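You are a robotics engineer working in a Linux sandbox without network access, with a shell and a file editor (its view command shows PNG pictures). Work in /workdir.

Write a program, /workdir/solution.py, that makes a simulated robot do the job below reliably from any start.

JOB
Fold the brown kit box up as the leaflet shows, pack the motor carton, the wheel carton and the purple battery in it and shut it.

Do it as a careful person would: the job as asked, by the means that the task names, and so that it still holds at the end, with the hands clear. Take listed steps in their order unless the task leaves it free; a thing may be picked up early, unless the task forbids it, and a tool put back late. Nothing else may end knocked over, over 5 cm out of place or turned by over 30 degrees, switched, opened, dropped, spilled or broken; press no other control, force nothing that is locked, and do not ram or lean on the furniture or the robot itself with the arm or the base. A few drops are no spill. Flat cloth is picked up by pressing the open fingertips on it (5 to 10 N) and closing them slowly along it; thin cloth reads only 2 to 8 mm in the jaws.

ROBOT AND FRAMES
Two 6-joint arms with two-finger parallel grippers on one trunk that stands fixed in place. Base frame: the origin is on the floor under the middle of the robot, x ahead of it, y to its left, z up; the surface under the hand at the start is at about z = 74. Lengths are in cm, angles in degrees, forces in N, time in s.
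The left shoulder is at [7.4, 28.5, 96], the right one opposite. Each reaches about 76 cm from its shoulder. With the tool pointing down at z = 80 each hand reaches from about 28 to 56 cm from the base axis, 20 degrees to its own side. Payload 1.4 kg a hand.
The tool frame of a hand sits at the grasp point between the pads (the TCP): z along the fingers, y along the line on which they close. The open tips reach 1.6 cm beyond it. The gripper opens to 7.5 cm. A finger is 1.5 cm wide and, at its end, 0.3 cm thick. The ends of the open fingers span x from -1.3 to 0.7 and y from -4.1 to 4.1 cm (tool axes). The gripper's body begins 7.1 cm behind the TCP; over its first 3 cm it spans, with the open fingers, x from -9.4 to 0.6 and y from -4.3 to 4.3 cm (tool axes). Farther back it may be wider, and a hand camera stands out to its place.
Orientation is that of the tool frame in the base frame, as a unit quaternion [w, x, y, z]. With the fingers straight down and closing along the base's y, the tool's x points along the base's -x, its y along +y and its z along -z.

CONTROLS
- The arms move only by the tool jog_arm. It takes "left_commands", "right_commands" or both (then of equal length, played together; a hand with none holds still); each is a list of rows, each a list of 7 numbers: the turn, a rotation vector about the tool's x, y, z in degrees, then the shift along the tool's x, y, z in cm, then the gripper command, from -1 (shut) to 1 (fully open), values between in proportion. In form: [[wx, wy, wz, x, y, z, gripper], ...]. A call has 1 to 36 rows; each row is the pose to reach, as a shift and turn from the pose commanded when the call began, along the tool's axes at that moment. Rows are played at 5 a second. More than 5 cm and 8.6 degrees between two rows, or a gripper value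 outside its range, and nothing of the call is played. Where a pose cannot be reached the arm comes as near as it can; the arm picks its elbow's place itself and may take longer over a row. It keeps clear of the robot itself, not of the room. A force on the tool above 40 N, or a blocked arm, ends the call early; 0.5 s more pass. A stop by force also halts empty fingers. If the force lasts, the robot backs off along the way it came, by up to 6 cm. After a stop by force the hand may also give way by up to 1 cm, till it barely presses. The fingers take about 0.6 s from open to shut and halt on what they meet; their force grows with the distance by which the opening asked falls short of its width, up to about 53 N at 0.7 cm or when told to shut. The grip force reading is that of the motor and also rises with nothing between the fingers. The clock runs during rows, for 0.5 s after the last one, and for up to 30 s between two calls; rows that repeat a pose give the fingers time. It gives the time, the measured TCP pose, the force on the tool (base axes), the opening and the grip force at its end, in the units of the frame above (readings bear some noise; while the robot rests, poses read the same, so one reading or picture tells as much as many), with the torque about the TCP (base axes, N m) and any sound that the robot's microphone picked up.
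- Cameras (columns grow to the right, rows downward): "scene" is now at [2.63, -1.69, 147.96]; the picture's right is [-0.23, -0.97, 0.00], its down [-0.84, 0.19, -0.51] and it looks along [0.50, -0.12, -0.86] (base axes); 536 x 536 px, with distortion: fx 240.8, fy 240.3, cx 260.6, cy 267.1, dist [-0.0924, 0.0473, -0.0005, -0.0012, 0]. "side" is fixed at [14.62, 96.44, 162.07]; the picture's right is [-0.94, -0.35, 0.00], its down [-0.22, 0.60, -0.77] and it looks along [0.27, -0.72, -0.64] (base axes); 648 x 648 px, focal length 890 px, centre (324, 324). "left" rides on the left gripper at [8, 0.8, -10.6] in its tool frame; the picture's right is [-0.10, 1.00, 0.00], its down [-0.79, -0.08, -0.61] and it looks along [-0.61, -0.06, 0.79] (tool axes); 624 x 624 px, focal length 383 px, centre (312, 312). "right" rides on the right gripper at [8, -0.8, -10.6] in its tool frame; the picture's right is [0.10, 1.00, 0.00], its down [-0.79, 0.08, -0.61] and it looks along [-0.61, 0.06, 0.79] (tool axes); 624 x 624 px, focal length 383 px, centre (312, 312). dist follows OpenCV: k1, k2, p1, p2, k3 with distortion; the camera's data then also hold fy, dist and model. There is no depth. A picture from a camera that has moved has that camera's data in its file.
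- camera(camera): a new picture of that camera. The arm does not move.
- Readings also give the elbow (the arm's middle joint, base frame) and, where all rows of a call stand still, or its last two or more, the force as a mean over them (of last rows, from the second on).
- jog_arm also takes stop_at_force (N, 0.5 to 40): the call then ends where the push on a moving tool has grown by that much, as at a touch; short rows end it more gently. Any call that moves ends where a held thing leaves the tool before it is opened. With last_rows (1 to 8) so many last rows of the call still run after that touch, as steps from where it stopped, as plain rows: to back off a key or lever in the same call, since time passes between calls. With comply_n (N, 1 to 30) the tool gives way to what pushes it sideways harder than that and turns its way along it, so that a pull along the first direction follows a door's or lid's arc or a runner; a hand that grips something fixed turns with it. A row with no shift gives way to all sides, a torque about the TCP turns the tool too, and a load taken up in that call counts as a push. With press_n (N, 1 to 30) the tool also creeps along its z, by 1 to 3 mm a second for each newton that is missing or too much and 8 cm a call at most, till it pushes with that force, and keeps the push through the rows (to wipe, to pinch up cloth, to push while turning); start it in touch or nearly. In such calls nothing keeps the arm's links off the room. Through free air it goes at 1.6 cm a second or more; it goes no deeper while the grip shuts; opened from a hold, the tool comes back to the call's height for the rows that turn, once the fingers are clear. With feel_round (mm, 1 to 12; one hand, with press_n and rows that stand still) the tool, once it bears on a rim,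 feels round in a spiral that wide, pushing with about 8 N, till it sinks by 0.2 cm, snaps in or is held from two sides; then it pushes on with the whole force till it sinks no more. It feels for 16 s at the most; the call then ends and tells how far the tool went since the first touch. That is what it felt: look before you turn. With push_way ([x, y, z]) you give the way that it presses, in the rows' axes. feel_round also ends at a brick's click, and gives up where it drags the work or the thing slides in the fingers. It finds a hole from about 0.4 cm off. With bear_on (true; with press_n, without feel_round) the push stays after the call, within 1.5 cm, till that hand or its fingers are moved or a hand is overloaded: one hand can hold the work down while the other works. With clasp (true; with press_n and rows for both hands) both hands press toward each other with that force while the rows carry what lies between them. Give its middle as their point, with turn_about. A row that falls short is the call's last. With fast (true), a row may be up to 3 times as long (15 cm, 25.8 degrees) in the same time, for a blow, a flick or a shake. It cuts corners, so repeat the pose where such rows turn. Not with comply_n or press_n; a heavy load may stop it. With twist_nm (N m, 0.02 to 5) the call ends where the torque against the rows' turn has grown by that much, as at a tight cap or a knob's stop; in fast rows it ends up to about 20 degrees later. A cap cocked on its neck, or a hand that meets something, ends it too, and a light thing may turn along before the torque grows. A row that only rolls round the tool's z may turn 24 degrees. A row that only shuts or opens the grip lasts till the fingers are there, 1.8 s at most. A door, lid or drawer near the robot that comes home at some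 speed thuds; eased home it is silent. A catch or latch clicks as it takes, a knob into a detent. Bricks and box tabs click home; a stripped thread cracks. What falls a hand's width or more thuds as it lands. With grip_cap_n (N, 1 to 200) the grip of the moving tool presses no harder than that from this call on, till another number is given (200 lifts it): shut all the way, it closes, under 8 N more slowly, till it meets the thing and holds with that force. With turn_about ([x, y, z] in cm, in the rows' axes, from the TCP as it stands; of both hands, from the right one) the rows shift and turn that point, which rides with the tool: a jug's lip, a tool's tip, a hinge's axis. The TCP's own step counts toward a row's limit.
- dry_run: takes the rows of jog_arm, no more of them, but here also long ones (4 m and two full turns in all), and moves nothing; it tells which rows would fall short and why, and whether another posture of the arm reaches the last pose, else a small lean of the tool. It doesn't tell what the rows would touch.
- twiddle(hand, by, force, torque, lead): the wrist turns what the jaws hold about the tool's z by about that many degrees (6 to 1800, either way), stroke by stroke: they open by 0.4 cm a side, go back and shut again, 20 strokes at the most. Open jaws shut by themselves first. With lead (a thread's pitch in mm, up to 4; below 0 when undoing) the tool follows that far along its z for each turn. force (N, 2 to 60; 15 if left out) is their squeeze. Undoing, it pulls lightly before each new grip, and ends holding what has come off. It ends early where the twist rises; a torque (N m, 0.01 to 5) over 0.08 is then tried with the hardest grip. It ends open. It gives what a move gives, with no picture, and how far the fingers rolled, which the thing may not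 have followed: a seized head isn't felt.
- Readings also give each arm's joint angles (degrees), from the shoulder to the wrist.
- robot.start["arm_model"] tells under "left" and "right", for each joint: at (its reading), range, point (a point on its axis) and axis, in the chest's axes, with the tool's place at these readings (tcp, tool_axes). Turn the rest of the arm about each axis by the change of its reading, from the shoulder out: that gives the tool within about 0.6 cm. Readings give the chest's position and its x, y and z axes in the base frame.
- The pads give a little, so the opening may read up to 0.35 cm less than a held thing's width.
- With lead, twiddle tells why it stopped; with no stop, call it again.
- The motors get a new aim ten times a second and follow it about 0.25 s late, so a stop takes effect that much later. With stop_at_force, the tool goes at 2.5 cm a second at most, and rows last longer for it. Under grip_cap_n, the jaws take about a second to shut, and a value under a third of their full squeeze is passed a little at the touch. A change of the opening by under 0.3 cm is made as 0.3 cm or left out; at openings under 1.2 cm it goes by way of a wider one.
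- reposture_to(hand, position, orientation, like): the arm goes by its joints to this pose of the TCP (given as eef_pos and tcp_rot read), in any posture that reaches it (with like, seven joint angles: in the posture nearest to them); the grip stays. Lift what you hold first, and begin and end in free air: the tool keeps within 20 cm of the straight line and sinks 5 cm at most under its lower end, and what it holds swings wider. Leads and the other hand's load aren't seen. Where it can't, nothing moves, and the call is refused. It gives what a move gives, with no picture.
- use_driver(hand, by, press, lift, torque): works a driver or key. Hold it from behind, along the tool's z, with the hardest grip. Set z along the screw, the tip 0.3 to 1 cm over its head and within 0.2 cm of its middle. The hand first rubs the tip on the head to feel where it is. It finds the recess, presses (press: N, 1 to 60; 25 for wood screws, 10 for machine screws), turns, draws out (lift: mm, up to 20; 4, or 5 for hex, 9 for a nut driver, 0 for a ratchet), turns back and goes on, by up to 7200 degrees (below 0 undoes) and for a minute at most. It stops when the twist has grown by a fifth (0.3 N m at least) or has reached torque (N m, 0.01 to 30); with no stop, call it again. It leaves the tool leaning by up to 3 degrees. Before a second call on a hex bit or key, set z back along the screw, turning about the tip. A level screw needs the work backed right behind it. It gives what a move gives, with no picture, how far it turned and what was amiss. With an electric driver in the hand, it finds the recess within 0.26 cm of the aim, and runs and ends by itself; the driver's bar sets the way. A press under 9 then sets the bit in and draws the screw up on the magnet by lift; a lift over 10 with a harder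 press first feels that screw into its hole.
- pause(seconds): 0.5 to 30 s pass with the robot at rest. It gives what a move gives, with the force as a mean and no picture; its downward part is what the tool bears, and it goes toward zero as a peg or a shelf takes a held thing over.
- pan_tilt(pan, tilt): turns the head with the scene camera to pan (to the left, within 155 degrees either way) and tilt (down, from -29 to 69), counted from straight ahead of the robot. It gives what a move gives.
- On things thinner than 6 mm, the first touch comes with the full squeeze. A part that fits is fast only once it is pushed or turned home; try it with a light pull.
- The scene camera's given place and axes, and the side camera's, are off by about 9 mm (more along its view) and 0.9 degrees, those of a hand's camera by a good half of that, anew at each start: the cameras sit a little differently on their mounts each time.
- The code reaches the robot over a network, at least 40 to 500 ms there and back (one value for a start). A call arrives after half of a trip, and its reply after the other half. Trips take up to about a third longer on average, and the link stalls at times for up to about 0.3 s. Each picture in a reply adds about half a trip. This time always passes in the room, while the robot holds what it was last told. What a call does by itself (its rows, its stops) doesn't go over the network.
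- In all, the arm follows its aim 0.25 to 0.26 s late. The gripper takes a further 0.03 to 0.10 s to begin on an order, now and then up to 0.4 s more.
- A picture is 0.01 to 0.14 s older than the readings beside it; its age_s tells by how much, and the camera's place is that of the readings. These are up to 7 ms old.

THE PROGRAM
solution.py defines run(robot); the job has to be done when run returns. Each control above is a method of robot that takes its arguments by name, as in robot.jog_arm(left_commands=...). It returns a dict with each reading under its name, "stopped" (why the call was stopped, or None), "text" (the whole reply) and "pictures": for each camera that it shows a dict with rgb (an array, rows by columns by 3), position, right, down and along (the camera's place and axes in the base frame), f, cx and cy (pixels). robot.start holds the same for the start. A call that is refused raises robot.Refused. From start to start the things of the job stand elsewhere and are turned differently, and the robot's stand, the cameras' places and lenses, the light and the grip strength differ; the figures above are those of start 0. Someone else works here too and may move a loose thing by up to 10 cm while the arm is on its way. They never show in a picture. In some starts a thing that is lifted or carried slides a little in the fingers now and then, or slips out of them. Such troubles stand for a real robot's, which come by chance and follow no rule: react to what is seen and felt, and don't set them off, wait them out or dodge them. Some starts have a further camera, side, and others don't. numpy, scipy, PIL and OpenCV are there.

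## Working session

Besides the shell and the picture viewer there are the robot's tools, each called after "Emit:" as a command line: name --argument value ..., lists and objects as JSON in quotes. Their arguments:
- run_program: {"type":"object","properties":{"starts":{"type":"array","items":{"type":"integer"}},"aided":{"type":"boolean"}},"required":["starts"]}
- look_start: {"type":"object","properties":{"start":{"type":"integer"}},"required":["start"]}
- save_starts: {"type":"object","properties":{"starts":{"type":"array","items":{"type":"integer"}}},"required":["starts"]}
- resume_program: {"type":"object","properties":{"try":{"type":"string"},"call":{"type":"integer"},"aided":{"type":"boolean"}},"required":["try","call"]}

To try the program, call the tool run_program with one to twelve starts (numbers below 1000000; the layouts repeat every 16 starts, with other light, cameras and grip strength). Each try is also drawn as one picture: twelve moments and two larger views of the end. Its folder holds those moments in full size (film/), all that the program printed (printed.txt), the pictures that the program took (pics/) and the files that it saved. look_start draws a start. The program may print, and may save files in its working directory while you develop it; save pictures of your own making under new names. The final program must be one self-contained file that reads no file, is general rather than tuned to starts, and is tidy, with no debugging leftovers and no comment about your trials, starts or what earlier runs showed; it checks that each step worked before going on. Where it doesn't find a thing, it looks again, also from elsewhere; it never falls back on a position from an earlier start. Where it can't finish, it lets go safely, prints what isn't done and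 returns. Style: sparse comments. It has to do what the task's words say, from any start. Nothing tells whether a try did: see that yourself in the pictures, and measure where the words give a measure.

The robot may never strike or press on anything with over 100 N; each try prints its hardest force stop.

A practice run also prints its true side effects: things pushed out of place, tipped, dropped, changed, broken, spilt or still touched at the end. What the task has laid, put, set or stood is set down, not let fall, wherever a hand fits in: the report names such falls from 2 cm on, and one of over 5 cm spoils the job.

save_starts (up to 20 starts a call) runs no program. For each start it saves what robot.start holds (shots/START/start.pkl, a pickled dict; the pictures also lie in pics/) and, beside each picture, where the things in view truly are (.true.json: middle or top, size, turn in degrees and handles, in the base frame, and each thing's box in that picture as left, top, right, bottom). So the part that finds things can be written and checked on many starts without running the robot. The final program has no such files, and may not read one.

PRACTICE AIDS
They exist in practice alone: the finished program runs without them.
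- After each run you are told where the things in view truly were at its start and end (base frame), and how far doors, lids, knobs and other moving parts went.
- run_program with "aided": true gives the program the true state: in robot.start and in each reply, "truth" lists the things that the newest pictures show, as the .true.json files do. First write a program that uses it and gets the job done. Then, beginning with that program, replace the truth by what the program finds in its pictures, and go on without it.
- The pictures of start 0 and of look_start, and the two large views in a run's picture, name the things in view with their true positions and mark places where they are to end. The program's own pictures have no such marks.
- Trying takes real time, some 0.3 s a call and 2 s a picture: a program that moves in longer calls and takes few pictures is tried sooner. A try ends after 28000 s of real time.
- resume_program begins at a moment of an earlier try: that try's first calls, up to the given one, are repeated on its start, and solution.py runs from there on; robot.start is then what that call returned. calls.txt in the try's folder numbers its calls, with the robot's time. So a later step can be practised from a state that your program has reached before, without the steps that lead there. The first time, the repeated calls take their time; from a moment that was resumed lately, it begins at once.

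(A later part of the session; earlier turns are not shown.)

```bash
cd /workdir; wc -l dev/{kin,model,see,body,sight,look,item,job,pack,main,debug}.py; sed -n 270,375p dev/job.py
```

```text
   104 dev/kin.py
    84 dev/model.py
   183 dev/see.py
   292 dev/body.py
   229 dev/sight.py
   182 dev/look.py
   100 dev/item.py
   613 dev/job.py
   105 dev/pack.py
    93 dev/main.py
   179 dev/debug.py
  2164 total


def start_front(body, box, tilt=38):
    """Holds the front wall on the table and swings the rest of the box up about its crease."""
    hold = box.aim((2, -12.0, CARD), leaning('right', 36, 6), 0, -13 * Z, V(0.6, 0, 1.6))
    grip = take_wall(body, box, 'right', 90, v=5.5, lean=36)
    body.swing(right=hold.eased(8 * Z))
    body.go(right=[hold.eased(), hold.but(F=-9 * Z)], step=1.2)
    swing = [grip.eased().about(box.at(0, -8.65, 0), box.R @ X, t) for t in np.linspace(0, tilt, 6)]
    body.go(left=swing, right=hold, hold=3)
    state(body, box, 'tilted', *HANDS)  #DEV
    body.go(left=swing[:2:-1], right=hold)
    body.go(right=[hold.eased(), hold.eased(V(0, -5, 8))], step=1.2)
    body.go(left=swing[2::-1] + [grip])
    state(body, box, 'down', *HANDS)  #DEV
    let_go(body, 'left')
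    box.angles['front wall'] = 18


def on_flap(box, wall, top, inner, radius, force=0.0, slope=None, room=None, lean=20):
    """The right hand's inner fingertip on the inner wall; with room, the outer one stands that far from the front wall."""
    c = Crease(box.folded({'front wall': wall, 'wall top': top}), 'inner wall', 0, 4.45)
    front, total = Crease(box, 'front wall', 0, 4.8), wall + top + inner
    R = rot(X, lean) @ tool(V(0.04, 0, -1), -X)
    across = R[:, 1] * np.sign(R[1, 1])
    facing = inner + max(80 - total, 0)
    tip = c.at(inner) - (4.45 - radius) * c.way(facing)
    normal = front.way(wall + 90)
    gap = 0.0 if room is None else np.clip(((tip - front.at(wall)) @ normal + room) / (across @ normal), 0, OPEN)
    along = c.way(facing + 90) if slope is None else Y * cos(slope) + Z * sin(slope)
    return box.aim(tip, R, gap, along * force, V(-0.2, np.sign(R[1, 1]) * (gap / 2 + 0.3 * (total < 160)), 1.6))


def roll_front(body, box):
    """Pushes the front wall upright, rolls the inner wall over the ears, and squeezes the two till the tabs click."""
    wall, top, inner = (box.angles[n] for n in ('front wall', 'wall top', 'inner wall'))
    hold = holder(box, 'left', 0, 3, 38, 0)
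    beside = on_flap(box, wall, top, inner, 2.7).shifted(-2 * box.R @ Y)
    land(body, 'right', [beside.eased(2 * Z), beside], hold)
    up = [on_flap(box, a, top + 3, inner + 3, 2.3, 3, room=np.interp(a, (35, 85), (0, 5)) if a > 35 else None) for a in np.arange(wall, 86, 10)]
    over = [on_flap(box, 91, a, 8, 2.2, 4.5, -a * 1.05, 4.6 - a / 25) for a in (10, 25, 40, 55) if a > top]
    down = [on_flap(box, 91, *row) for row in (
        (70, 9, 2.3, 5.5, -72, 1.8), (85, 10, 2.4, 6.5, -80, 0.9), (92, 22, 2.6, 7, -80, 0.3), (94, 32, 2.8, 7, -75, 0.1, 15),
        (96, 42, 3.3, 6, -70, 0, 8), (96, 52, 4.2, 5, -70, 0, 3))]
    push(body, 'right', up + over + down + down[-1:] * 2, hold, step=0.6)
    sink_fingers(body, box, (2.8, 4), (3.3, 12), (3.8, 16))
    seat_tabs(body, box, 0.5)
    leave(body)


def astride(box, height, gap=0.0):
    return box.aim((0, -8.3, height), tool(V(0.04, 0, -1), -X), gap, V(0, 0, 0), V(-0.2, 0, 1.6))


def sink_fingers(body, box, *stages):
    """Works the inner fingertip down past the inner wall's edge, with wider jaws and a harder push at each stage."""
    for gap, force in stages:
        body.go(right=astride(box, 0.5, gap).shifted((gap / 2 - 0.5) * box.R @ Y).but(F=-force * Z), rows=3, hold=2)
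        state(body, box, 'low', 'right')  #DEV
        if box.local(body.arm['right'].place())[2] < 1.15:
            break


def seat_tabs(body, box, height):
    """Squeezes the doubled wall and strokes it downward with a light grip, till both tabs have clicked."""
    arm = body.arm['right']
    for _ in range(5):
        body.go(right=astride(box, height), rows=4, hold=3)
        state(body, box, 'shut', 'right')  #DEV
        if arm.gap > 1.3:
            height = 0.5
            sink_fingers(body, box, (3.3, 14), (3.8, 18))
            continue
        arm.aim.gap = arm.gap
        body.go(right=astride(box, 0.5, arm.gap).but(F=-14 * Z), hold=5)
        state(body, box, 'seat', 'right')  #DEV
        if body.clicks >= 2 or arm.gap < 0.5:
            break
        height = 3.0
        body.go(right=[astride(box, 0.5, 1.6), astride(box, height, 1.6)], rows=2)
    height = box.local(arm.place())[2]
    body.go(right=[astride(box, height, arm.aim.gap), astride(box, height, OPEN), astride(box, 11, OPEN)], rows=3)
    box.angles.update(LOCKED)


def lock_front(body, box):
    body.swing(right=astride(box, 9, 4))
    body.go(right=astride(box, 3.2, 3), step=1.2)
    seat_tabs(body, box, 3.2)


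def box_grip(box):
    return box.aim((1, -8.3, 1.2), tool(V(0.36, 0, -1), -X), 0, -3 * Z, V(-0.2, 0, 1.6))


def slide(body, box, *goal):
    """Moves the box that the right hand holds over the table; the goal may include a tilt."""
    path = [box_grip(b) for b in box.way_to(goal)]
    box.move(*goal)
    body.go(right=path, hold=2)


@contextlib.contextmanager
def holding(body, box, goal=None):
    """The right hand shuts on the doubled front wall and moves the box to the goal. Whatever happens then, it sets the box down again."""
    grip = box_grip(box)
```

```bash
cd /workdir; cat dev/body.py; cat dev/main.py
```

```text
TABLE = 74.0
OPEN = 7.5
TIP = V(0, 0, 1.6)
SLACK = V(0.26, 1.25, 0.76, 0.71, 0.70, 0.63)  # degrees that friction keeps each joint short of its command
STIFF = V(80, 80, 80, 10, 10, 10)  # N m per radian
BULK = V(1.8, 1.8, 1.8, 1.8, 3, 4.5, 3.5, 3.7, 4, 5, 3.5)
STAND = V(16, 89.3)  # front and top of the plate that the arms stand on
MAST = V(3, 5)  # half depth and half width of the post that bears the head
FLEX = 0.1  # share of a joint's give under load that its reading does not show


class Trouble(Exception):
    pass


class Aim:
    """A true pose of the tool, given by the place p of its point `at`, with the opening and the force to exert there."""
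    def __init__(s, p, R, gap=0.0, F=(0, 0, 0), at=TIP):
        s.p, s.R, s.gap, s.F, s.at = np.array(p, float), R, gap, np.array(F, float), np.array(at, float)

    @property
    def tcp(s):
        return s.p - s.R @ s.at

    def but(s, **changes):
        return Aim(**{**vars(s), **changes})

    def on(s, at):
        return s.but(p=s.tcp + s.R @ at, at=at)

    def shifted(s, *d):
        return s.but(p=s.p + np.ravel(d))

    def eased(s, shift=0.0):
        return s.but(p=s.p + shift, F=np.zeros(3))

    def about(s, point, axis, degrees):
        turn = rot(axis, degrees)
        return s.but(p=point + turn @ (s.p - point), R=turn @ s.R)

    def towards(s, other, t):
        mix = lambda a, b: a + (b - a) * t
        return Aim(mix(s.p, other.p), s.R @ turned(rotvec(s.R.T @ other.R) * t), mix(s.gap, other.gap), mix(s.F, other.F), mix(s.at, other.at))


class Arm:
    """One arm, with the measured errors of its joints and of its camera's mount."""
    def __init__(s, name, reading):
        s.name = name
        s.offset, s.mount, s.blind, s.table = np.zeros(6), np.zeros(6), False, None
        s.slack, s.sag, s.lags = SLACK.copy(), np.zeros(6), []
        s.read(reading)
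        s.rest()
        s.lens = s.eye(View(reading['pictures'][name]))[0]

    def read(s, reading):
        q = ik(s.name, np.array(reading[s.name + '_eef_pos'], float), quat_R(reading[s.name + '_tcp_rot']))
        s.q = np.delete(reading[s.name + '_joint angles'], 2) if q is None else q
        s.gap = reading[s.name + '_finger_gap']

    def rest(s):
        s.sent, s.way, s.unsure = s.q, np.zeros(6), True
        s.aim = Aim(*fk(s.name, s.q + s.offset), s.gap, at=np.zeros(3)).on(TIP)

    def strain(s):
        """Degrees by which the load keeps each joint from its command."""
        return s.sent + s.sag - s.q - s.way * s.slack

    def pose(s):
        return fk(s.name, s.q + s.offset - FLEX * s.strain())

    def place(s, at=None):
        p, R = s.pose()
        return p + R @ (s.aim.at if at is None else at)

    def joints(s, aim):
        q = ik(s.name, aim.tcp, aim.R)
        return None if q is None else q - s.offset

    def room(s, aim):
        """Degrees left to the nearest joint limit."""
        q = s.joints(aim)
        return -99.0 if q is None else min((q - LIMITS[:, 0]).min(), (LIMITS[:, 1] - q).min())

    def margin(s, aim):
        """The room in the joints, or less if camera or wrist come near the robot itself, the leaflet or the wall."""
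        room = s.room(aim)
        if room < 1:
            return room - 50
        balls = s.bulk(aim)
        gaps = np.minimum(*(np.linalg.norm(np.maximum(beyond, 0), axis=1) for beyond in (balls[:, ::2] - STAND, abs(balls[:, :2]) - MAST)))
        if s.table:
            gaps = np.minimum(gaps, s.table.clearance(balls))
        return min(room, 4 * (gaps - BULK).min())

    def free(s, aim, room=6):
        return s.margin(aim) > room

    def bulk(s, aim):
        """The middles of balls with the radii BULK that stand for fingers, camera, gripper, wrist and forearm."""
        p, axes, (_, elbow, bend, wrist, R) = fk(s.name, s.joints(aim), True)
        fingers = [(x, y * aim.gap, z) for x, z in ((-1.5, -3), (-6, -6)) for y in (-0.5, 0.5)]
        hand = p + np.array(fingers + [(8, 0, -11), (-4.4, 0, -9), (-4.4, 0, -13)]) @ axes.T
        return np.vstack([hand, wrist, wrist + 5.5 * R[:, 2], bend, 0.7 * bend + 0.3 * elbow])

    def reachable(s, aim, room=4):
        """The aim, with the fingers tipped outward, upright or inward as far as the arm needs it."""
        axes = np.cross(aim.p - (6, 30 * SIDE[s.name], 0), Z), np.cross(Z, aim.R[:, 2]) + 1e-6, Y
        best = -50, aim
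        for tip, axis in itertools.product(range(25), axes):
            tipped = aim.but(R=rot(axis, tip) @ aim.R)
            margin = s.margin(tipped)
            if margin > room:
                return tipped
            if margin - tip / 8 > best[0]:
                best = margin - tip / 8, tipped
        return best[1]

    def levers(s, q, at):
        J = jacobian(s.name, q + s.offset)
        return 0.573 * J[:3].T + np.cross(J[3:].T, fk(s.name, q + s.offset)[1] @ at / 100)

    def commands(s, aims):
        """Joint commands that reach the aims against friction and press with their force."""
        before, way, out = s.joints(s.aim), s.way, []
        for aim in (s.reachable(a, 1.5) for a in aims):
            if s.room(aim) < 1.0:
                raise Trouble(f'the {s.name} hand cannot reach {aim.p.round(1)}')
            q = s.joints(aim)
            way, before = np.clip(way + (q - before) / 0.15, -1, 1), q
            push = np.degrees(s.levers(q, aim.at) @ aim.F / STIFF) * (1 + FLEX) if aim.F.any() else 0
            out.append((np.clip(q + way * s.slack - s.sag + push, LIMITS[:, 0] + 0.3, LIMITS[:, 1] - 0.3), way, aim))
        return out

    def learn(s):
        """Refits friction and sag from where the arm has come to rest in free air."""
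        s.lags.append((s.way, s.q - s.sent + s.way * SLACK))
        way, lag = map(np.array, zip(*s.lags[-30:]))
        for j in range(6):
            A = np.c_[-way[:, j], np.ones(len(way))] * (abs(way[:, j, None]) > 0.9)
            more, s.sag[j] = np.linalg.solve(A.T @ A + np.diag([0.7, 1.5]), A.T @ lag[:, j])
            s.slack[j] = SLACK[j] + more

    def force(s):
        """The force exerted at the aim's point, from the joints' springs less their friction."""
        torque = STIFF * np.radians(s.strain())
        w = 1 / (STIFF * np.radians(s.slack))
        return np.linalg.lstsq(s.levers(s.q, s.aim.at) * w[:, None], torque * w, rcond=None)[0]

    def eye(s, view):
        """The pose of the view's camera on the tool, by the last readings."""
        p, R = fk(s.name, s.q)
        return R.T @ (view.p - p), R.T @ view.R

    def camera(s, q, eye, offset=None, mount=None):
        p, R = fk(s.name, q + (s.offset if offset is None else offset))
        mount = s.mount if mount is None else mount
        return p + R @ (eye[0] + mount[:3]), R @ turned(mount[3:]) @ eye[1]


class Body:
    def __init__(s, robot):
        s.robot, s.head, s.table, s.clicks, s.gains = robot, None, None, 0, {}
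        s.arm = {h: Arm(h, robot.start) for h in HANDS}

    def use(s, table):
        s.table = table
        for arm in s.arm.values():
            arm.table = table

    def call(s, control, **arguments):
        try:
            reply = getattr(s.robot, control)(**arguments)
        except s.robot.Refused as why:
            raise Trouble(f'{control} was refused: {why}')
        s.clicks += sum(line.count('click') for line in reply['text'].splitlines() if line.startswith('heard'))
        for arm in s.arm.values():
            if arm.name + '_eef_pos' in reply:
                arm.read(reply)
        return reply

    def settle(s, hand, aim):
        """Goes to the aim through free air, and so learns the commanded pose anew."""
        arm = s.arm[hand]
        before, goal = arm.q, arm.joints(aim)
        if goal is None:
            raise Trouble(f'the {hand} hand cannot reach {aim.p.round(1)}')
        p, R = fk(hand, goal)
        s.call('reposture_to', hand=hand, position=p.tolist(), orientation=R_quat(R))
        arm.sent, arm.way, arm.unsure = goal, np.clip((goal - before) / SLACK, -1, 1), False
        arm.aim = Aim(*arm.pose(), arm.aim.gap, at=np.zeros(3)).on(TIP)

    def recover(s, hands=HANDS):
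        """Draws the hands back from whatever they touch."""
        hands = [h for h in hands if s.arm[h].unsure or s.arm[h].aim.p[2] < TABLE + 19.5]
        rows = {h + '_commands': [[0, 0, 0, 0, 0, -back, min(s.arm[h].gap + 1.5, OPEN) / 3.75 - 1] for back in (0, 0, 2, 4, 6)] for h in hands}
        if rows:
            s.call('jog_arm', **rows, grip_cap_n=200)
        for h in hands:
            arm = s.arm[h]
            for shift in (0, 2, 5), (4, 4, 4), (2, 9, 8):
                arm.rest()
                with contextlib.suppress(Trouble):
                    s.settle(h, arm.reachable(arm.aim.shifted(V(1, SIDE[h], 1) * shift)))
                    break

    def go(s, step=2.0, turn=4.5, rows=1, hold=0, by_joints=False, **options):
        """Moves the named hands together through an aim or a list of aims each."""
        goals = {h: options.pop(h) for h in HANDS if h in options}
        goals = {h: [s.arm[h].aim, *map(s.arm[h].reachable, g if isinstance(g, list) else [g])] for h, g in goals.items()}
        paths = {h: [] for h in goals}
        for k in range(max(map(len, goals.values())) - 1):
            legs = {h: (g[min(k, len(g) - 1)], g[min(k + 1, len(g) - 1)]) for h, g in goals.items()}
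            n = max(max(np.linalg.norm(b.tcp - a.tcp) / step, np.linalg.norm(rotvec(a.R.T @ b.R)) / turn,
                        np.linalg.norm(b.F - a.F) / 2.5, rows) for a, b in legs.values())
            for h, (a, b) in legs.items():
                shares = np.linspace(0, 1, math.ceil(n) + 1)[1:]
                if by_joints:
                    q0, q1 = ik(h, a.tcp, a.R), ik(h, b.tcp, b.R)
                    if q1 is None:
                        raise Trouble(f'the {h} hand cannot reach {b.p.round(1)}')
                    paths[h] += [Aim(*fk(h, q0 + (q1 - q0) * t), b.gap, at=np.zeros(3)).on(b.at) for t in shares]
                else:
                    paths[h] += [a.towards(b, t) for t in shares]
        return s.play({h: p + p[-1:] * hold for h, p in paths.items()}, **options)

    def play(s, paths, spare=2.0, **options):
        """Plays the aims row by row. If a call ends at card sliding out of the fingers or at a row that falls a little short, the rest follows."""
        hands = list(paths)
        now, plan = [(s.arm[h].sent,) for h in hands], []
        for k, row in enumerate(zip(*[s.arm[h].commands(paths[h]) for h in hands])):
            poses = [(fk(h, a[0]), fk(h, b[0])) for h, a, b in zip(hands, now, row)]
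            n = math.ceil(max(max(np.linalg.norm(a[0] - b[0]) / 4.6, np.linalg.norm(rotvec(a[1].T @ b[1])) / 8.0, 1) for a, b in poses))
            plan += [(k, [(a[0] + (b[0] - a[0]) * (i + 1) / n, *b[1:]) for a, b in zip(now, row)]) for i in range(n)]
            now = row
        size = math.ceil(len(plan) / math.ceil(len(plan) / 36))
        for first in range(0, len(plan), size):
            numbers, part = zip(*plan[first:first + size])
            commands = {}
            for k, h in enumerate(hands):
                p0, R0 = fk(h, s.arm[h].sent)
                rows = [(*fk(h, row[k][0]), row[k][2].gap) for row in part]
                commands[h + '_commands'] = [[*rotvec(R0.T @ R).tolist(), *(R0.T @ (p - p0)).tolist(), float(np.clip(gap / 3.75 - 1, -1, 1))]
                                             for p, R, gap in rows]
            reply = s.call('jog_arm', **commands, **options)
            slid = re.findall(r'row (\d+).*left the tool', reply['stopped'] or '')
            short = np.array(re.findall(r'row (\d+):[^)]*short by ([\d.]+) cm and ([\d.]+)', reply['text']), float).reshape(-1, 3)
            last = int(min([len(part), *map(int, slid), *short[:, 0]])) - 1
            for h, row in zip(hands, part[last]):
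                s.arm[h].sent, s.arm[h].way, s.arm[h].aim = row
                s.arm[h].unsure |= bool(short.size)
            spare -= np.maximum(short[:, 1], 0.2 + short[:, 2] / 8).sum() if short.size else 9 * ('out of reach' in reply['text'])
            if reply['stopped'] or spare < 0:
                paths = {h: paths.get(h, [arm.aim] * len(paths[hands[0]])) for h, arm in s.arm.items()}
                for arm in s.arm.values():
                    arm.rest()
                if spare < 0 or not slid:
                    raise Trouble(reply['stopped'] or 'a move fell short')
            if slid or short.size:
                return s.play({h: p[numbers[last] + 1:] or p[-1:] for h, p in paths.items()}, spare, **options)
        return reply

    def swing(s, **goals):
        s.go(step=3.0, turn=5.5, hold=2, by_joints=True, **goals)
        for h in goals:
            arm = s.arm[h]
            if arm.unsure or abs(arm.strain()).max() > 2:
                s.settle(h, arm.aim)
            else:
                arm.learn()

    def view(s, camera):
        """A picture from a camera that has come to rest."""
        arm = s.arm.get(camera)
        for _ in range(5):
            view = View(s.call('camera', camera=camera)['pictures'][camera])
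            if not arm or np.linalg.norm(arm.eye(view)[0] - arm.lens) < 0.4:
                break
            s.call('pause', seconds=3)
        if camera not in s.gains:
            s.gains[camera] = balance(view)
        cardish(view, s.gains[camera])
        view.arm, view.blind = arm, np.array(arm.blind if arm else False)
        view.free *= ~view.blind
        if arm:
            view.q, view.eye = arm.q, arm.eye(view)
            view.p, view.R = arm.camera(view.q, view.eye)
        elif s.head:
            view.p, view.R = s.head
        return view


def shut(box):
    return slope(box) > 172 and box.angles['back wall'] > 80


def tray_place(body, box):
    """Where the blank should lie for the next fold, with room for the hands; None if it lies well."""
    near, far = box.angles['left side'], box.angles['right side']
    room = (-14, -20 if min(near, far) < 72 else -22.5), (np.interp(far, (35, 50, 75), (17, 15.5, 13.2)), 34)
    return body.table.spot(box, 38.5, 12, 8 if far < 72 and near < 12 else 13.5, *room)


def tray_step(body, box):
    """The next step while the front wall is not rolled over."""
    A, goal = box.angles, tray_place(body, box)
    if goal is not None:
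        return tow if A['right side'] > 72 else drag, goal
    for side, start in (('right', start_far_side), ('left', start_near_side)):
        if A[side + ' side'] < 12:
            return start,
        if A[side + ' side'] < 86 - 3 * box.tries['bend side ' + side] and A[side + ' front ear'] < 45:
            return raise_side if A[side + ' side'] < 36 else bend_side, side
    for side in HANDS:
        if A[side + ' front ear'] < 83 - 3 * box.tries['fold front ear ' + side]:
            return fold_front_ear, side
    return (start_front,) if A['front wall'] < 10 else (roll_front,)


def lid_step(body, box):
    """The next step till the lid is ready to be shut."""
    A = box.angles
    if min(A['left back ear'], A['right back ear']) < (84 if box.tries['fold back ears'] < 3 and A['back wall'] < 15 else 78):
        return fold_back_ears,
    for side in HANDS:
        if A[side + ' lid wing'] < 42:
            return (raise_back,) if slope(box) < 25 or A['lid flap'] > 30 else (fold_wing, side)
    for side in HANDS:
        if A[side + ' lid wing'] < 89.5:
            return press_wing, side
    if slope(box) < 25:
        return raise_back,
    if A['lid flap'] < 58:
        return fold_flap,


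def packing_step(body, box, items):
    goal = body.table.spot(box, 38, 7, 11, (-12, -14), (12, 30))
    if goal is not None:
        return move_box, goal
    for item in items:
        if not item.packed(box):
            return pack, item, items
    return shut_lid,


def next_step(body, box, items):
    if box.angles['inner wall'] < 85:
        return tray_step(body, box)
    if body.clicks < 2 and box.tries['lock front'] < 2:
        return lock_front,
    if not shut(box):
        return lid_step(body, box) or packing_step(body, box, items)


def work(body):
    box = survey(body)
    items = [Item(name) for name in ITEMS]
    proceed(body, box, items)


def proceed(body, box, items):
    while step := next_step(body, box, items):
        action, *arguments = step
        name = ' '.join([action.__name__.replace('_', ' ')] + [str(a) for a in arguments if isinstance(a, (str, Item))])
        box.tries[name] += 1
        box.shoves = box.shoves + 1 if action in (drag, tow, move_box) else 0
        if box.tries[name] > (20 if box.shoves else 8 if action is start_far_side else 5):
            raise Trouble(f'could not {name}')
        if begin_step(body, box, name, arguments, items): return  #DEV
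        before, trouble = dict(box.angles), False
        try:
            action(body, box, *arguments)
        except Trouble as why:
            print(f'{name}: {why}')
            body.recover()
            box.move(*box.place)
            trouble = True
        views = look(body, box, before, trouble)
        if box.angles['lid flap'] > 45 and not shut(box):
            for item in items:
                if not item.sight(views, body.table) and box.tries['pack ' + item.name] < 3:
                    item.foot = None
```

```bash
cd /workdir; sed -n 1,269p dev/job.py
```

```text
OTHER = {'left': 'right', 'right': 'left'}
WORKER = {'left': 'right', 'right': 'left'}  # the hand that folds each side wall
P = {}  #DEV
SLIP = 1.15  # the fingertips travel that much farther than the card they drag
LOCKED = {'front wall': 89.5, 'wall top': 84.2, 'inner wall': 95.5, 'left side': 91, 'right side': 91, 'left front ear': 89.6, 'right front ear': 89.6}
sin, cos = lambda a: math.sin(math.radians(a)), lambda a: math.cos(math.radians(a))


class Crease:
    """A crease in the box's frame at a place along it, with the way out along the flat panel and the way it folds."""
    def __init__(s, box, name, along, length):
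        parent, hinge, _ = PANELS[name]
        R, t = frames(box.angles)[parent]
        n = V(*hinge[2:], 0)
        s.o = R @ (V(hinge[0], hinge[1], CARD / 2) + abs(np.cross(n, Z)) * along) + t
        s.n, s.up, s.length, s.name = R @ n, R @ Z, length, name
        s.t = np.cross(s.n, s.up)

    def way(s, angle):
        return s.n * cos(angle) + s.up * sin(angle)

    def at(s, angle, radius=None):
        """A point on the outer face of the panel, folded that far."""
        return s.o + s.way(angle) * (radius or s.length) - s.way(angle + 90) * CARD / 2


def leaning(hand, degrees, out=0):
    """The fingers lean away from the other hand and close across the box."""
    return tool(V(math.tan(math.radians(out)), -SIDE[hand] * math.tan(math.radians(degrees)), -1), SIDE[hand] * Y)


def drag(body, box, goal):
    """Slides the blank under a fingertip of each hand, a limited way towards the goal."""
    table = body.table
    middle = lambda place: V(*Box(*place).at(0, 7.4, 0)[:2], place[2])
    here, way = middle(box.place), middle(goal) - middle(box.place)
    way[2] = (way[2] + 180) % 360 - 180
    way[2] = np.clip(way[2], -36, 36)
    span = np.abs(np.array([(12, 20), (8, 26.5)]) @ [abs(cos(here[2] + way[2])), abs(sin(here[2] + way[2]))]).max()
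    if span > 21:
        way[0] = np.clip(table.things[abs(table.things[:, 1] - here[1]) < 14, 0].min(initial=80) - 30, table.edge + 8, 42) - here[0]
    way[:2] *= min(1, 12 / max(np.linalg.norm(way[:2]), 1))
    stages = [Box(*(m[:2] - rot(Z, m[2])[:2, 1] * 7.4), m[2]) for m in (here + way * t for t in np.linspace(0, SLIP, 5))]
    spots = [(u, v) for u in (-4, 0, 4) for v in (-6, 0, 6, 12, 18, 24)]
    spots += [(u, v) for u in (-11.5, 11.5) for v in (-4, 4) if abs(box.place[2]) > 45]
    choices = {}
    for h in HANDS:
        arm, R = body.arm[h], tool(V(0.15, -0.3 * SIDE[h], -1), -X)
        tracks = [[Aim(b.at(*spot, CARD), R) for b in stages] for spot in spots]
        choices[h] = [(t, min(20, *map(arm.margin, t[::4]))) for t in tracks
                      if all(a.p[0] > table.edge + 2 and arm.free(arm.reachable(a, 7)) for a in t[::2])]
    merit = lambda left, right: min(24, *(a.p[1] - b.p[1] for a, b in zip(left[0], right[0]))) + 0.2 * max(min(left[1], right[1]), -30)
    pair = max(itertools.product(*choices.values()), key=lambda p: merit(*p), default=None)
    if pair is None:
        raise Trouble('the blank is out of reach')
    paths = {}
    for h, (track, _) in zip(HANDS, pair):
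        a, b = track[0], track[-1]
        pull = 7 * (0.5 * (b.p - a.p) / max(np.linalg.norm(b.p - a.p), 1) - Z)
        paths[h] = [a.shifted(7 * Z), a, a.but(F=-7 * Z), *(t.but(F=pull) for t in track), b.but(F=pull), b.but(F=-7 * Z), b, b.shifted(4 * Z)]
    body.swing(**{h: p[0] for h, p in paths.items()})
    body.go(**{h: p[1:-2] for h, p in paths.items()}, step=1)
    box.move(*(box.place + (stages[-1].place - box.place) / SLIP))
    state(body, box, 'dragged', *HANDS)  #DEV
    body.go(**{h: p[-2:] for h, p in paths.items()}, step=1)


def holder(box, hand, u, v, lean=40, turn=0, gap=4.0):
    """The aim that sets a hand on the card and presses it down lightly."""
    return box.aim((u, v, CARD), rot(Z, turn) @ leaning(hand, lean), gap, -9 * Z, V(0.6, 0, 1.6))


def push(body, hand, aims, hold, press=18, **options):
    """One hand goes through the aims while the other holds the card down against it; both end with a light load."""
    held = [hold.but(F=-press * Z - a.F * (0.6, 0.6, 0)) for a in aims[:-1]]
    body.go(**{hand: aims, OTHER[hand]: held + [hold]}, **options)


def land(body, hand, aims, hold):
    """Brings one hand down through the aims and sets the other on the card."""
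    body.swing(**{hand: aims[0].eased(5 * Z), OTHER[hand]: hold.eased(5 * Z)})
    body.go(**{hand: aims, OTHER[hand]: [hold.eased(), hold]}, step=1.2)


def leave(body, rise=6):
    body.go(**{h: [a.aim.eased(), a.aim.eased(rise * Z)] for h, a in body.arm.items()}, step=1.5)


def start_far_side(body, box, along=2.9):
    """Starts the far wall's crease by pushing on the edge of its back ear: bent up, the ear is a lever."""
    c, gap = Crease(box, 'right side', 8.33, 4.55), 5.0
    R = rot(c.t, -8) @ leaning('left', 32)
    pad = V(0.6, np.sign(R[:, 1] @ c.n) * gap / 2, 1.6)

    def aim(wall, ear, inward, across, below=0.0):
        edge = c.at(wall) + along * (Y * cos(ear) + c.way(wall + 90) * sin(ear))
        return box.aim(edge - below * Z, R, gap, c.way(wall + 90) * across - c.way(wall) * inward, pad)
    hold = holder(box, 'right', -6.5, 7.3 + along, 37, np.interp(box.place[0], (32, 38), (-17, -40)))
    out = box.R @ c.n
    beside = aim(0, 0, 0, -2).shifted(0.6 * out)
    engage = [aim(0, 0, 4, -4)] + [aim(0, 0, 8, -5)] * 3 + [aim(0, 0, 8, -1)]
    land(body, 'left', [beside.eased(Z), beside], hold)
    state(body, box, 'landed', 'left')  #DEV
    if box.angles['right back ear'] < 12:
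        push(body, 'left', engage + [aim(3, 7, 7, 1), aim(8, 24, 6, 2), aim(10, 50, 5, 2), aim(10, 50, 0, 0).shifted(Z)], hold, step=0.7)
        state(body, box, 'ear', 'left')  #DEV
        body.go(left=[aim(10, 50, 0, 0).shifted(2 * out + Z), beside.eased(Z + 0.3 * out), beside], step=1.2)
        state(body, box, 'again', 'left')  #DEV
    sweep = [aim(wall, ear, 9.5, 2.2, 0.5) for wall, ear in ((6, 20), (12, 32), (20, 42), (30, 45), (45, 45), (45, 45))]
    push(body, 'left', engage + sweep + [aim(35, 45, 0, 0).shifted(out)], hold, step=0.6)
    state(body, box, 'start', 'left')  #DEV
    body.go(left=aim(25, 45, 0, 0).shifted(2.5 * out), right=[hold.eased(), hold.eased(V(0, -3, 3))])
    leave(body)
    box.angles.update({'right side': 16, 'right back ear': 18})


def raise_side(body, box, side):
    """Sweeps a started side wall up with a pad against its edge, far enough to be gripped."""
    hand, name = WORKER[side], side + ' side'
    s = SIDE[hand]
    c = Crease(box, name, 2.5 * s, 4.8)
    first = box.angles[name]
    depth = min(c.at(first)[2], 1.3)

    def aim(a):
        gap = np.interp(a, (20, 45, 70), (6, 3.2, 2.4))
        R = rot(c.t, -4 if s > 0 else -12) @ leaning(hand, 32, np.interp(a, (20, 60), (8, 16)) if s > 0 else 0)
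        slope = min(np.interp(a - first, (0, 12), (-25 if first < 16 else -5, 14)), 90 - a)
        force = c.way(180 - slope) * np.interp(a, (25, 50, 90, 110), (8, 6.5, 6.5, 7.5))
        return box.aim(c.at(a) - Z * np.interp(a, (40, 90), (depth, 1.3)), R, gap, force, V(0.6, np.sign(R[:, 1] @ c.n) * gap / 2, 1.6))
    hold = holder(box, OTHER[hand], -5 * s, -2.2 * s, 38, -25 if s > 0 else -5)
    beside = aim(first).eased(0.7 * box.R @ c.n)
    land(body, hand, [beside.shifted(Z), beside], hold)
    angles = np.r_[first, first, np.arange(first, 45, 4), np.arange(50, 111, 10), 110, 110]
    push(body, hand, [aim(a) for a in angles] + [aim(95).eased()], hold, step=0.9)
    state(body, box, 'sweep', hand)  #DEV
    body.go(**{hand: [aim(a).eased() for a in (80, 65, 50)]})
    leave(body)
    box.angles[name] = 50


def wall_grip(box, side, angle, v=7.9, lean=22, tilt=0.0, hand='left'):
    """A hand shut on a side wall, with the floor tilted up about the near crease."""
    wall, near = Crease(box, side + ' side', v, 4.8), Crease(box, 'left side', v, 4.8)
    foot = near.o + rot(wall.t, tilt) @ (wall.o - near.o)
    return box.aim(foot + wall.way(angle) * 2.3, rot(wall.t, angle - 90) @ leaning(hand, lean), 0, -2 * Z, V(0.6, 0, 1.6))


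def take_wall(body, box, side, angle, hand='left', **where):
    """The jaws come down astride a leaning wall and draw it upright; only under a force limit do they follow it that far."""
    grip, now = wall_grip(box, side, angle, hand=hand, **where), box.angles[side + ' side']
    out, low = 4.8 * cos(now), max(4.8 * sin(now) - 2.5, 0.6)
    around = grip.eased(box.R @ V(-SIDE[side] * (out / 2 - 2.3 * cos(angle) - 0.1), 0, low - 2.3)).but(gap=abs(out) + 3.5)
    body.swing(**{OTHER[hand]: overlook(box, OTHER[hand]).shifted(0, -9 * SIDE[hand], 0)})
    body.swing(**{hand: around.shifted(7 * Z)})
    body.go(**{hand: around}, step=1)
    body.go(**{hand: around.but(gap=abs(out) + 1)}, rows=2)
    body.go(**{hand: grip}, hold=3, grip_cap_n=50)
    body.go(**{hand: grip}, grip_cap_n=200)
    state(body, box, 'pinched', hand)  #DEV
    if not pinching(body, hand):
        raise Trouble(f'the {side} side was missed')
    return grip


def set_crease(body, seconds=30):
    """A crease that is held shut for a while springs back less."""
    body.call('pause', seconds=seconds)


def bend_side(body, box, side):
    """Bends a side wall far over with the wrist, so that it springs back to upright. The box is turned as the wrist needs it."""
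    hand, top = WORKER[side], 152 + 2 * SIDE[side]
    arm, where = body.arm[hand], dict(hand=hand, v=2.5 * SIDE[hand], lean=10 if hand == 'left' else 41)

    def roll(change):
        b = box.moved(*(box.place + change))
        grips = (wall_grip(b, side, a, **where).but(F=-4 * Z) for a in np.arange(top - 64, top + 1, 4))
        fits = not change.any() or body.table.gap(b.place, (-14, -19), (10, 34)) > 0 and b.place[0] > body.table.edge + 7
        return list(itertools.takewhile(lambda grip: arm.free(grip, 3), grips)) if fits else []
    changes = [V(x, 0, yaw) for x, yaw in itertools.product((0, -2, 2, 4), (0, -4, -8, -12, -16, 5))]
    over = max(map(roll, sorted(changes, key=lambda c: abs(c) @ (1, 0, 0.4))), key=len)
    upright = take_wall(body, box, side, 88, **where)
    body.go(**{hand: [upright, *over]}, hold=2)
    state(body, box, f'over {top - 68 + 4 * len(over):.0f}', hand)  #DEV
    set_crease(body)
    state(body, box, 'held', hand)  #DEV
    body.go(**{hand: [*over[::-1], upright]})
    let_go(body, hand, 3.5)
    box.angles.update({side + ' side': 88, side + ' front ear': -15, side + ' back ear': -15 if side == 'left' else -4})


def tow(body, box, goal):
    """Moves the box by its far wall."""
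    where = dict(v=2.5, lean=15)
    take_wall(body, box, 'right', 88, **where)
    beyond = goal + np.clip(goal - box.place, -0.4, 0.4)
    body.go(left=[wall_grip(b, 'right', 88, **where) for b in box.way_to(beyond)], hold=2)
    box.move(*goal)
    let_go(body, 'left')


def let_go(body, hand, gap=3.0):
    aim = body.arm[hand].aim.eased()
    body.go(**{hand: [aim, aim.but(gap=gap), aim.but(gap=gap), aim.but(gap=gap).shifted(-6 * aim.R[:, 2])]}, rows=2)


def pinching(body, hand):
    return 0.1 < body.arm[hand].gap < 0.5


def start_near_side(body, box, tilt=70):
    """Holds the near wall on the table and swings the rest of the blank up about its crease."""
    hold = box.aim((-10.9, -3, CARD), leaning('right', 20, np.interp(box.place[0], (34.5, 37), (5, 12))), 0, -15 * Z, V(0.6, 0, 1.6))
    take_wall(body, box, 'right', 90)
    body.swing(right=hold.eased(5 * Z))
    body.go(right=[hold.eased(), hold.but(F=-9 * Z)], step=1.2)
    swing = [wall_grip(box, 'right', 90 + t / 3, tilt=t).eased() for t in np.linspace(0, tilt, 8)]
    body.go(left=swing, right=hold, hold=4)
    state(body, box, 'tilted', *HANDS)  #DEV
    body.go(left=swing[:2:-1], right=hold)
    body.go(right=[hold.eased(), hold.eased(V(-2, -3, 5))], step=1.2)
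    body.go(left=swing[2::-1])
    state(body, box, 'down', *HANDS)  #DEV
    let_go(body, 'left')
    box.angles['left side'] = 28


def swing_ear(body, box, name, top=168):
    """Swings an ear in over the floor with a shut hand, well past square so that it stays there."""
    hand = 'right' if 'front' in name else 'left'
    first = box.angles[name]
    c = Crease(box, name, 0, 4.2)
    c.o = c.o + c.t * (2.0 - c.o[2]) / c.t[2]
    R = leaning(hand, 31)

    def aim(a, push=1.5, clear=0.0, radius=4.2):
        towards = c.way(a + 90)
        reach = max((R @ V(x, y, 0)) @ towards for x in (0.6, -1.6) for y in (0.6, -0.6))
        return box.aim(c.at(a, radius) - towards * (reach + clear), R, 0, towards * push, V(0, 0, 1.6))
    beside = aim(first, 0, 2.0)
    body.swing(**{hand: beside.shifted(7 * Z)})
    body.go(**{hand: beside}, step=1.2)
    body.go(**{hand: [aim(first, 0, clear) for clear in (1.7, 1.3, 0.7)] + [aim(a) for a in np.r_[np.arange(first, top, 12), top, top, top]]}, step=1.2)
    state(body, box, 'ear', hand)  #DEV
    back = [aim(a, push, radius=radius) for a, push, radius in ((150, 1, 3.6), (125, 0.6, 3.2), (100, 0, 3.1), (75, 0, 3.1))]
    body.go(**{hand: back + [back[-1].shifted(7 * Z)]}, step=1.5)
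    box.angles[name] = 90


def flatten(body, box, name):
    """Presses the front or back wall down on the table, since the ears pass only just above it."""
    hand, c = 'right' if 'front' in name else 'left', Crease(box, name, 0, 4.2)
    down = [box.aim(c.at(a) + CARD * Z, tool(V(0.3, -0.2 * SIDE[hand], -1), -X)) for a in np.linspace(box.angles[name], 0, 3)]
    body.swing(**{hand: down[0].shifted(8 * Z)})
    body.go(**{hand: down + [down[-1].but(F=-11 * Z)] * 6 + [down[-1], down[-1].shifted(8 * Z)]}, step=1.2)
    box.angles[name] = 0


def fold_front_ear(body, box, side):
    if box.angles['front wall'] > 8 or box.tries['fold front ear ' + side] > 1:
        flatten(body, box, 'front wall')
    take_wall(body, box, side, 82, v=5.5, lean=32)
    swing_ear(body, box.folded({side + ' side': 82}), side + ' front ear')
    body.go(left=wall_grip(box, side, 94, v=5.5, lean=32), hold=2)
    let_go(body, 'left')
    box.angles.update({side + ' side': 88, side + ' front ear': 90})
```

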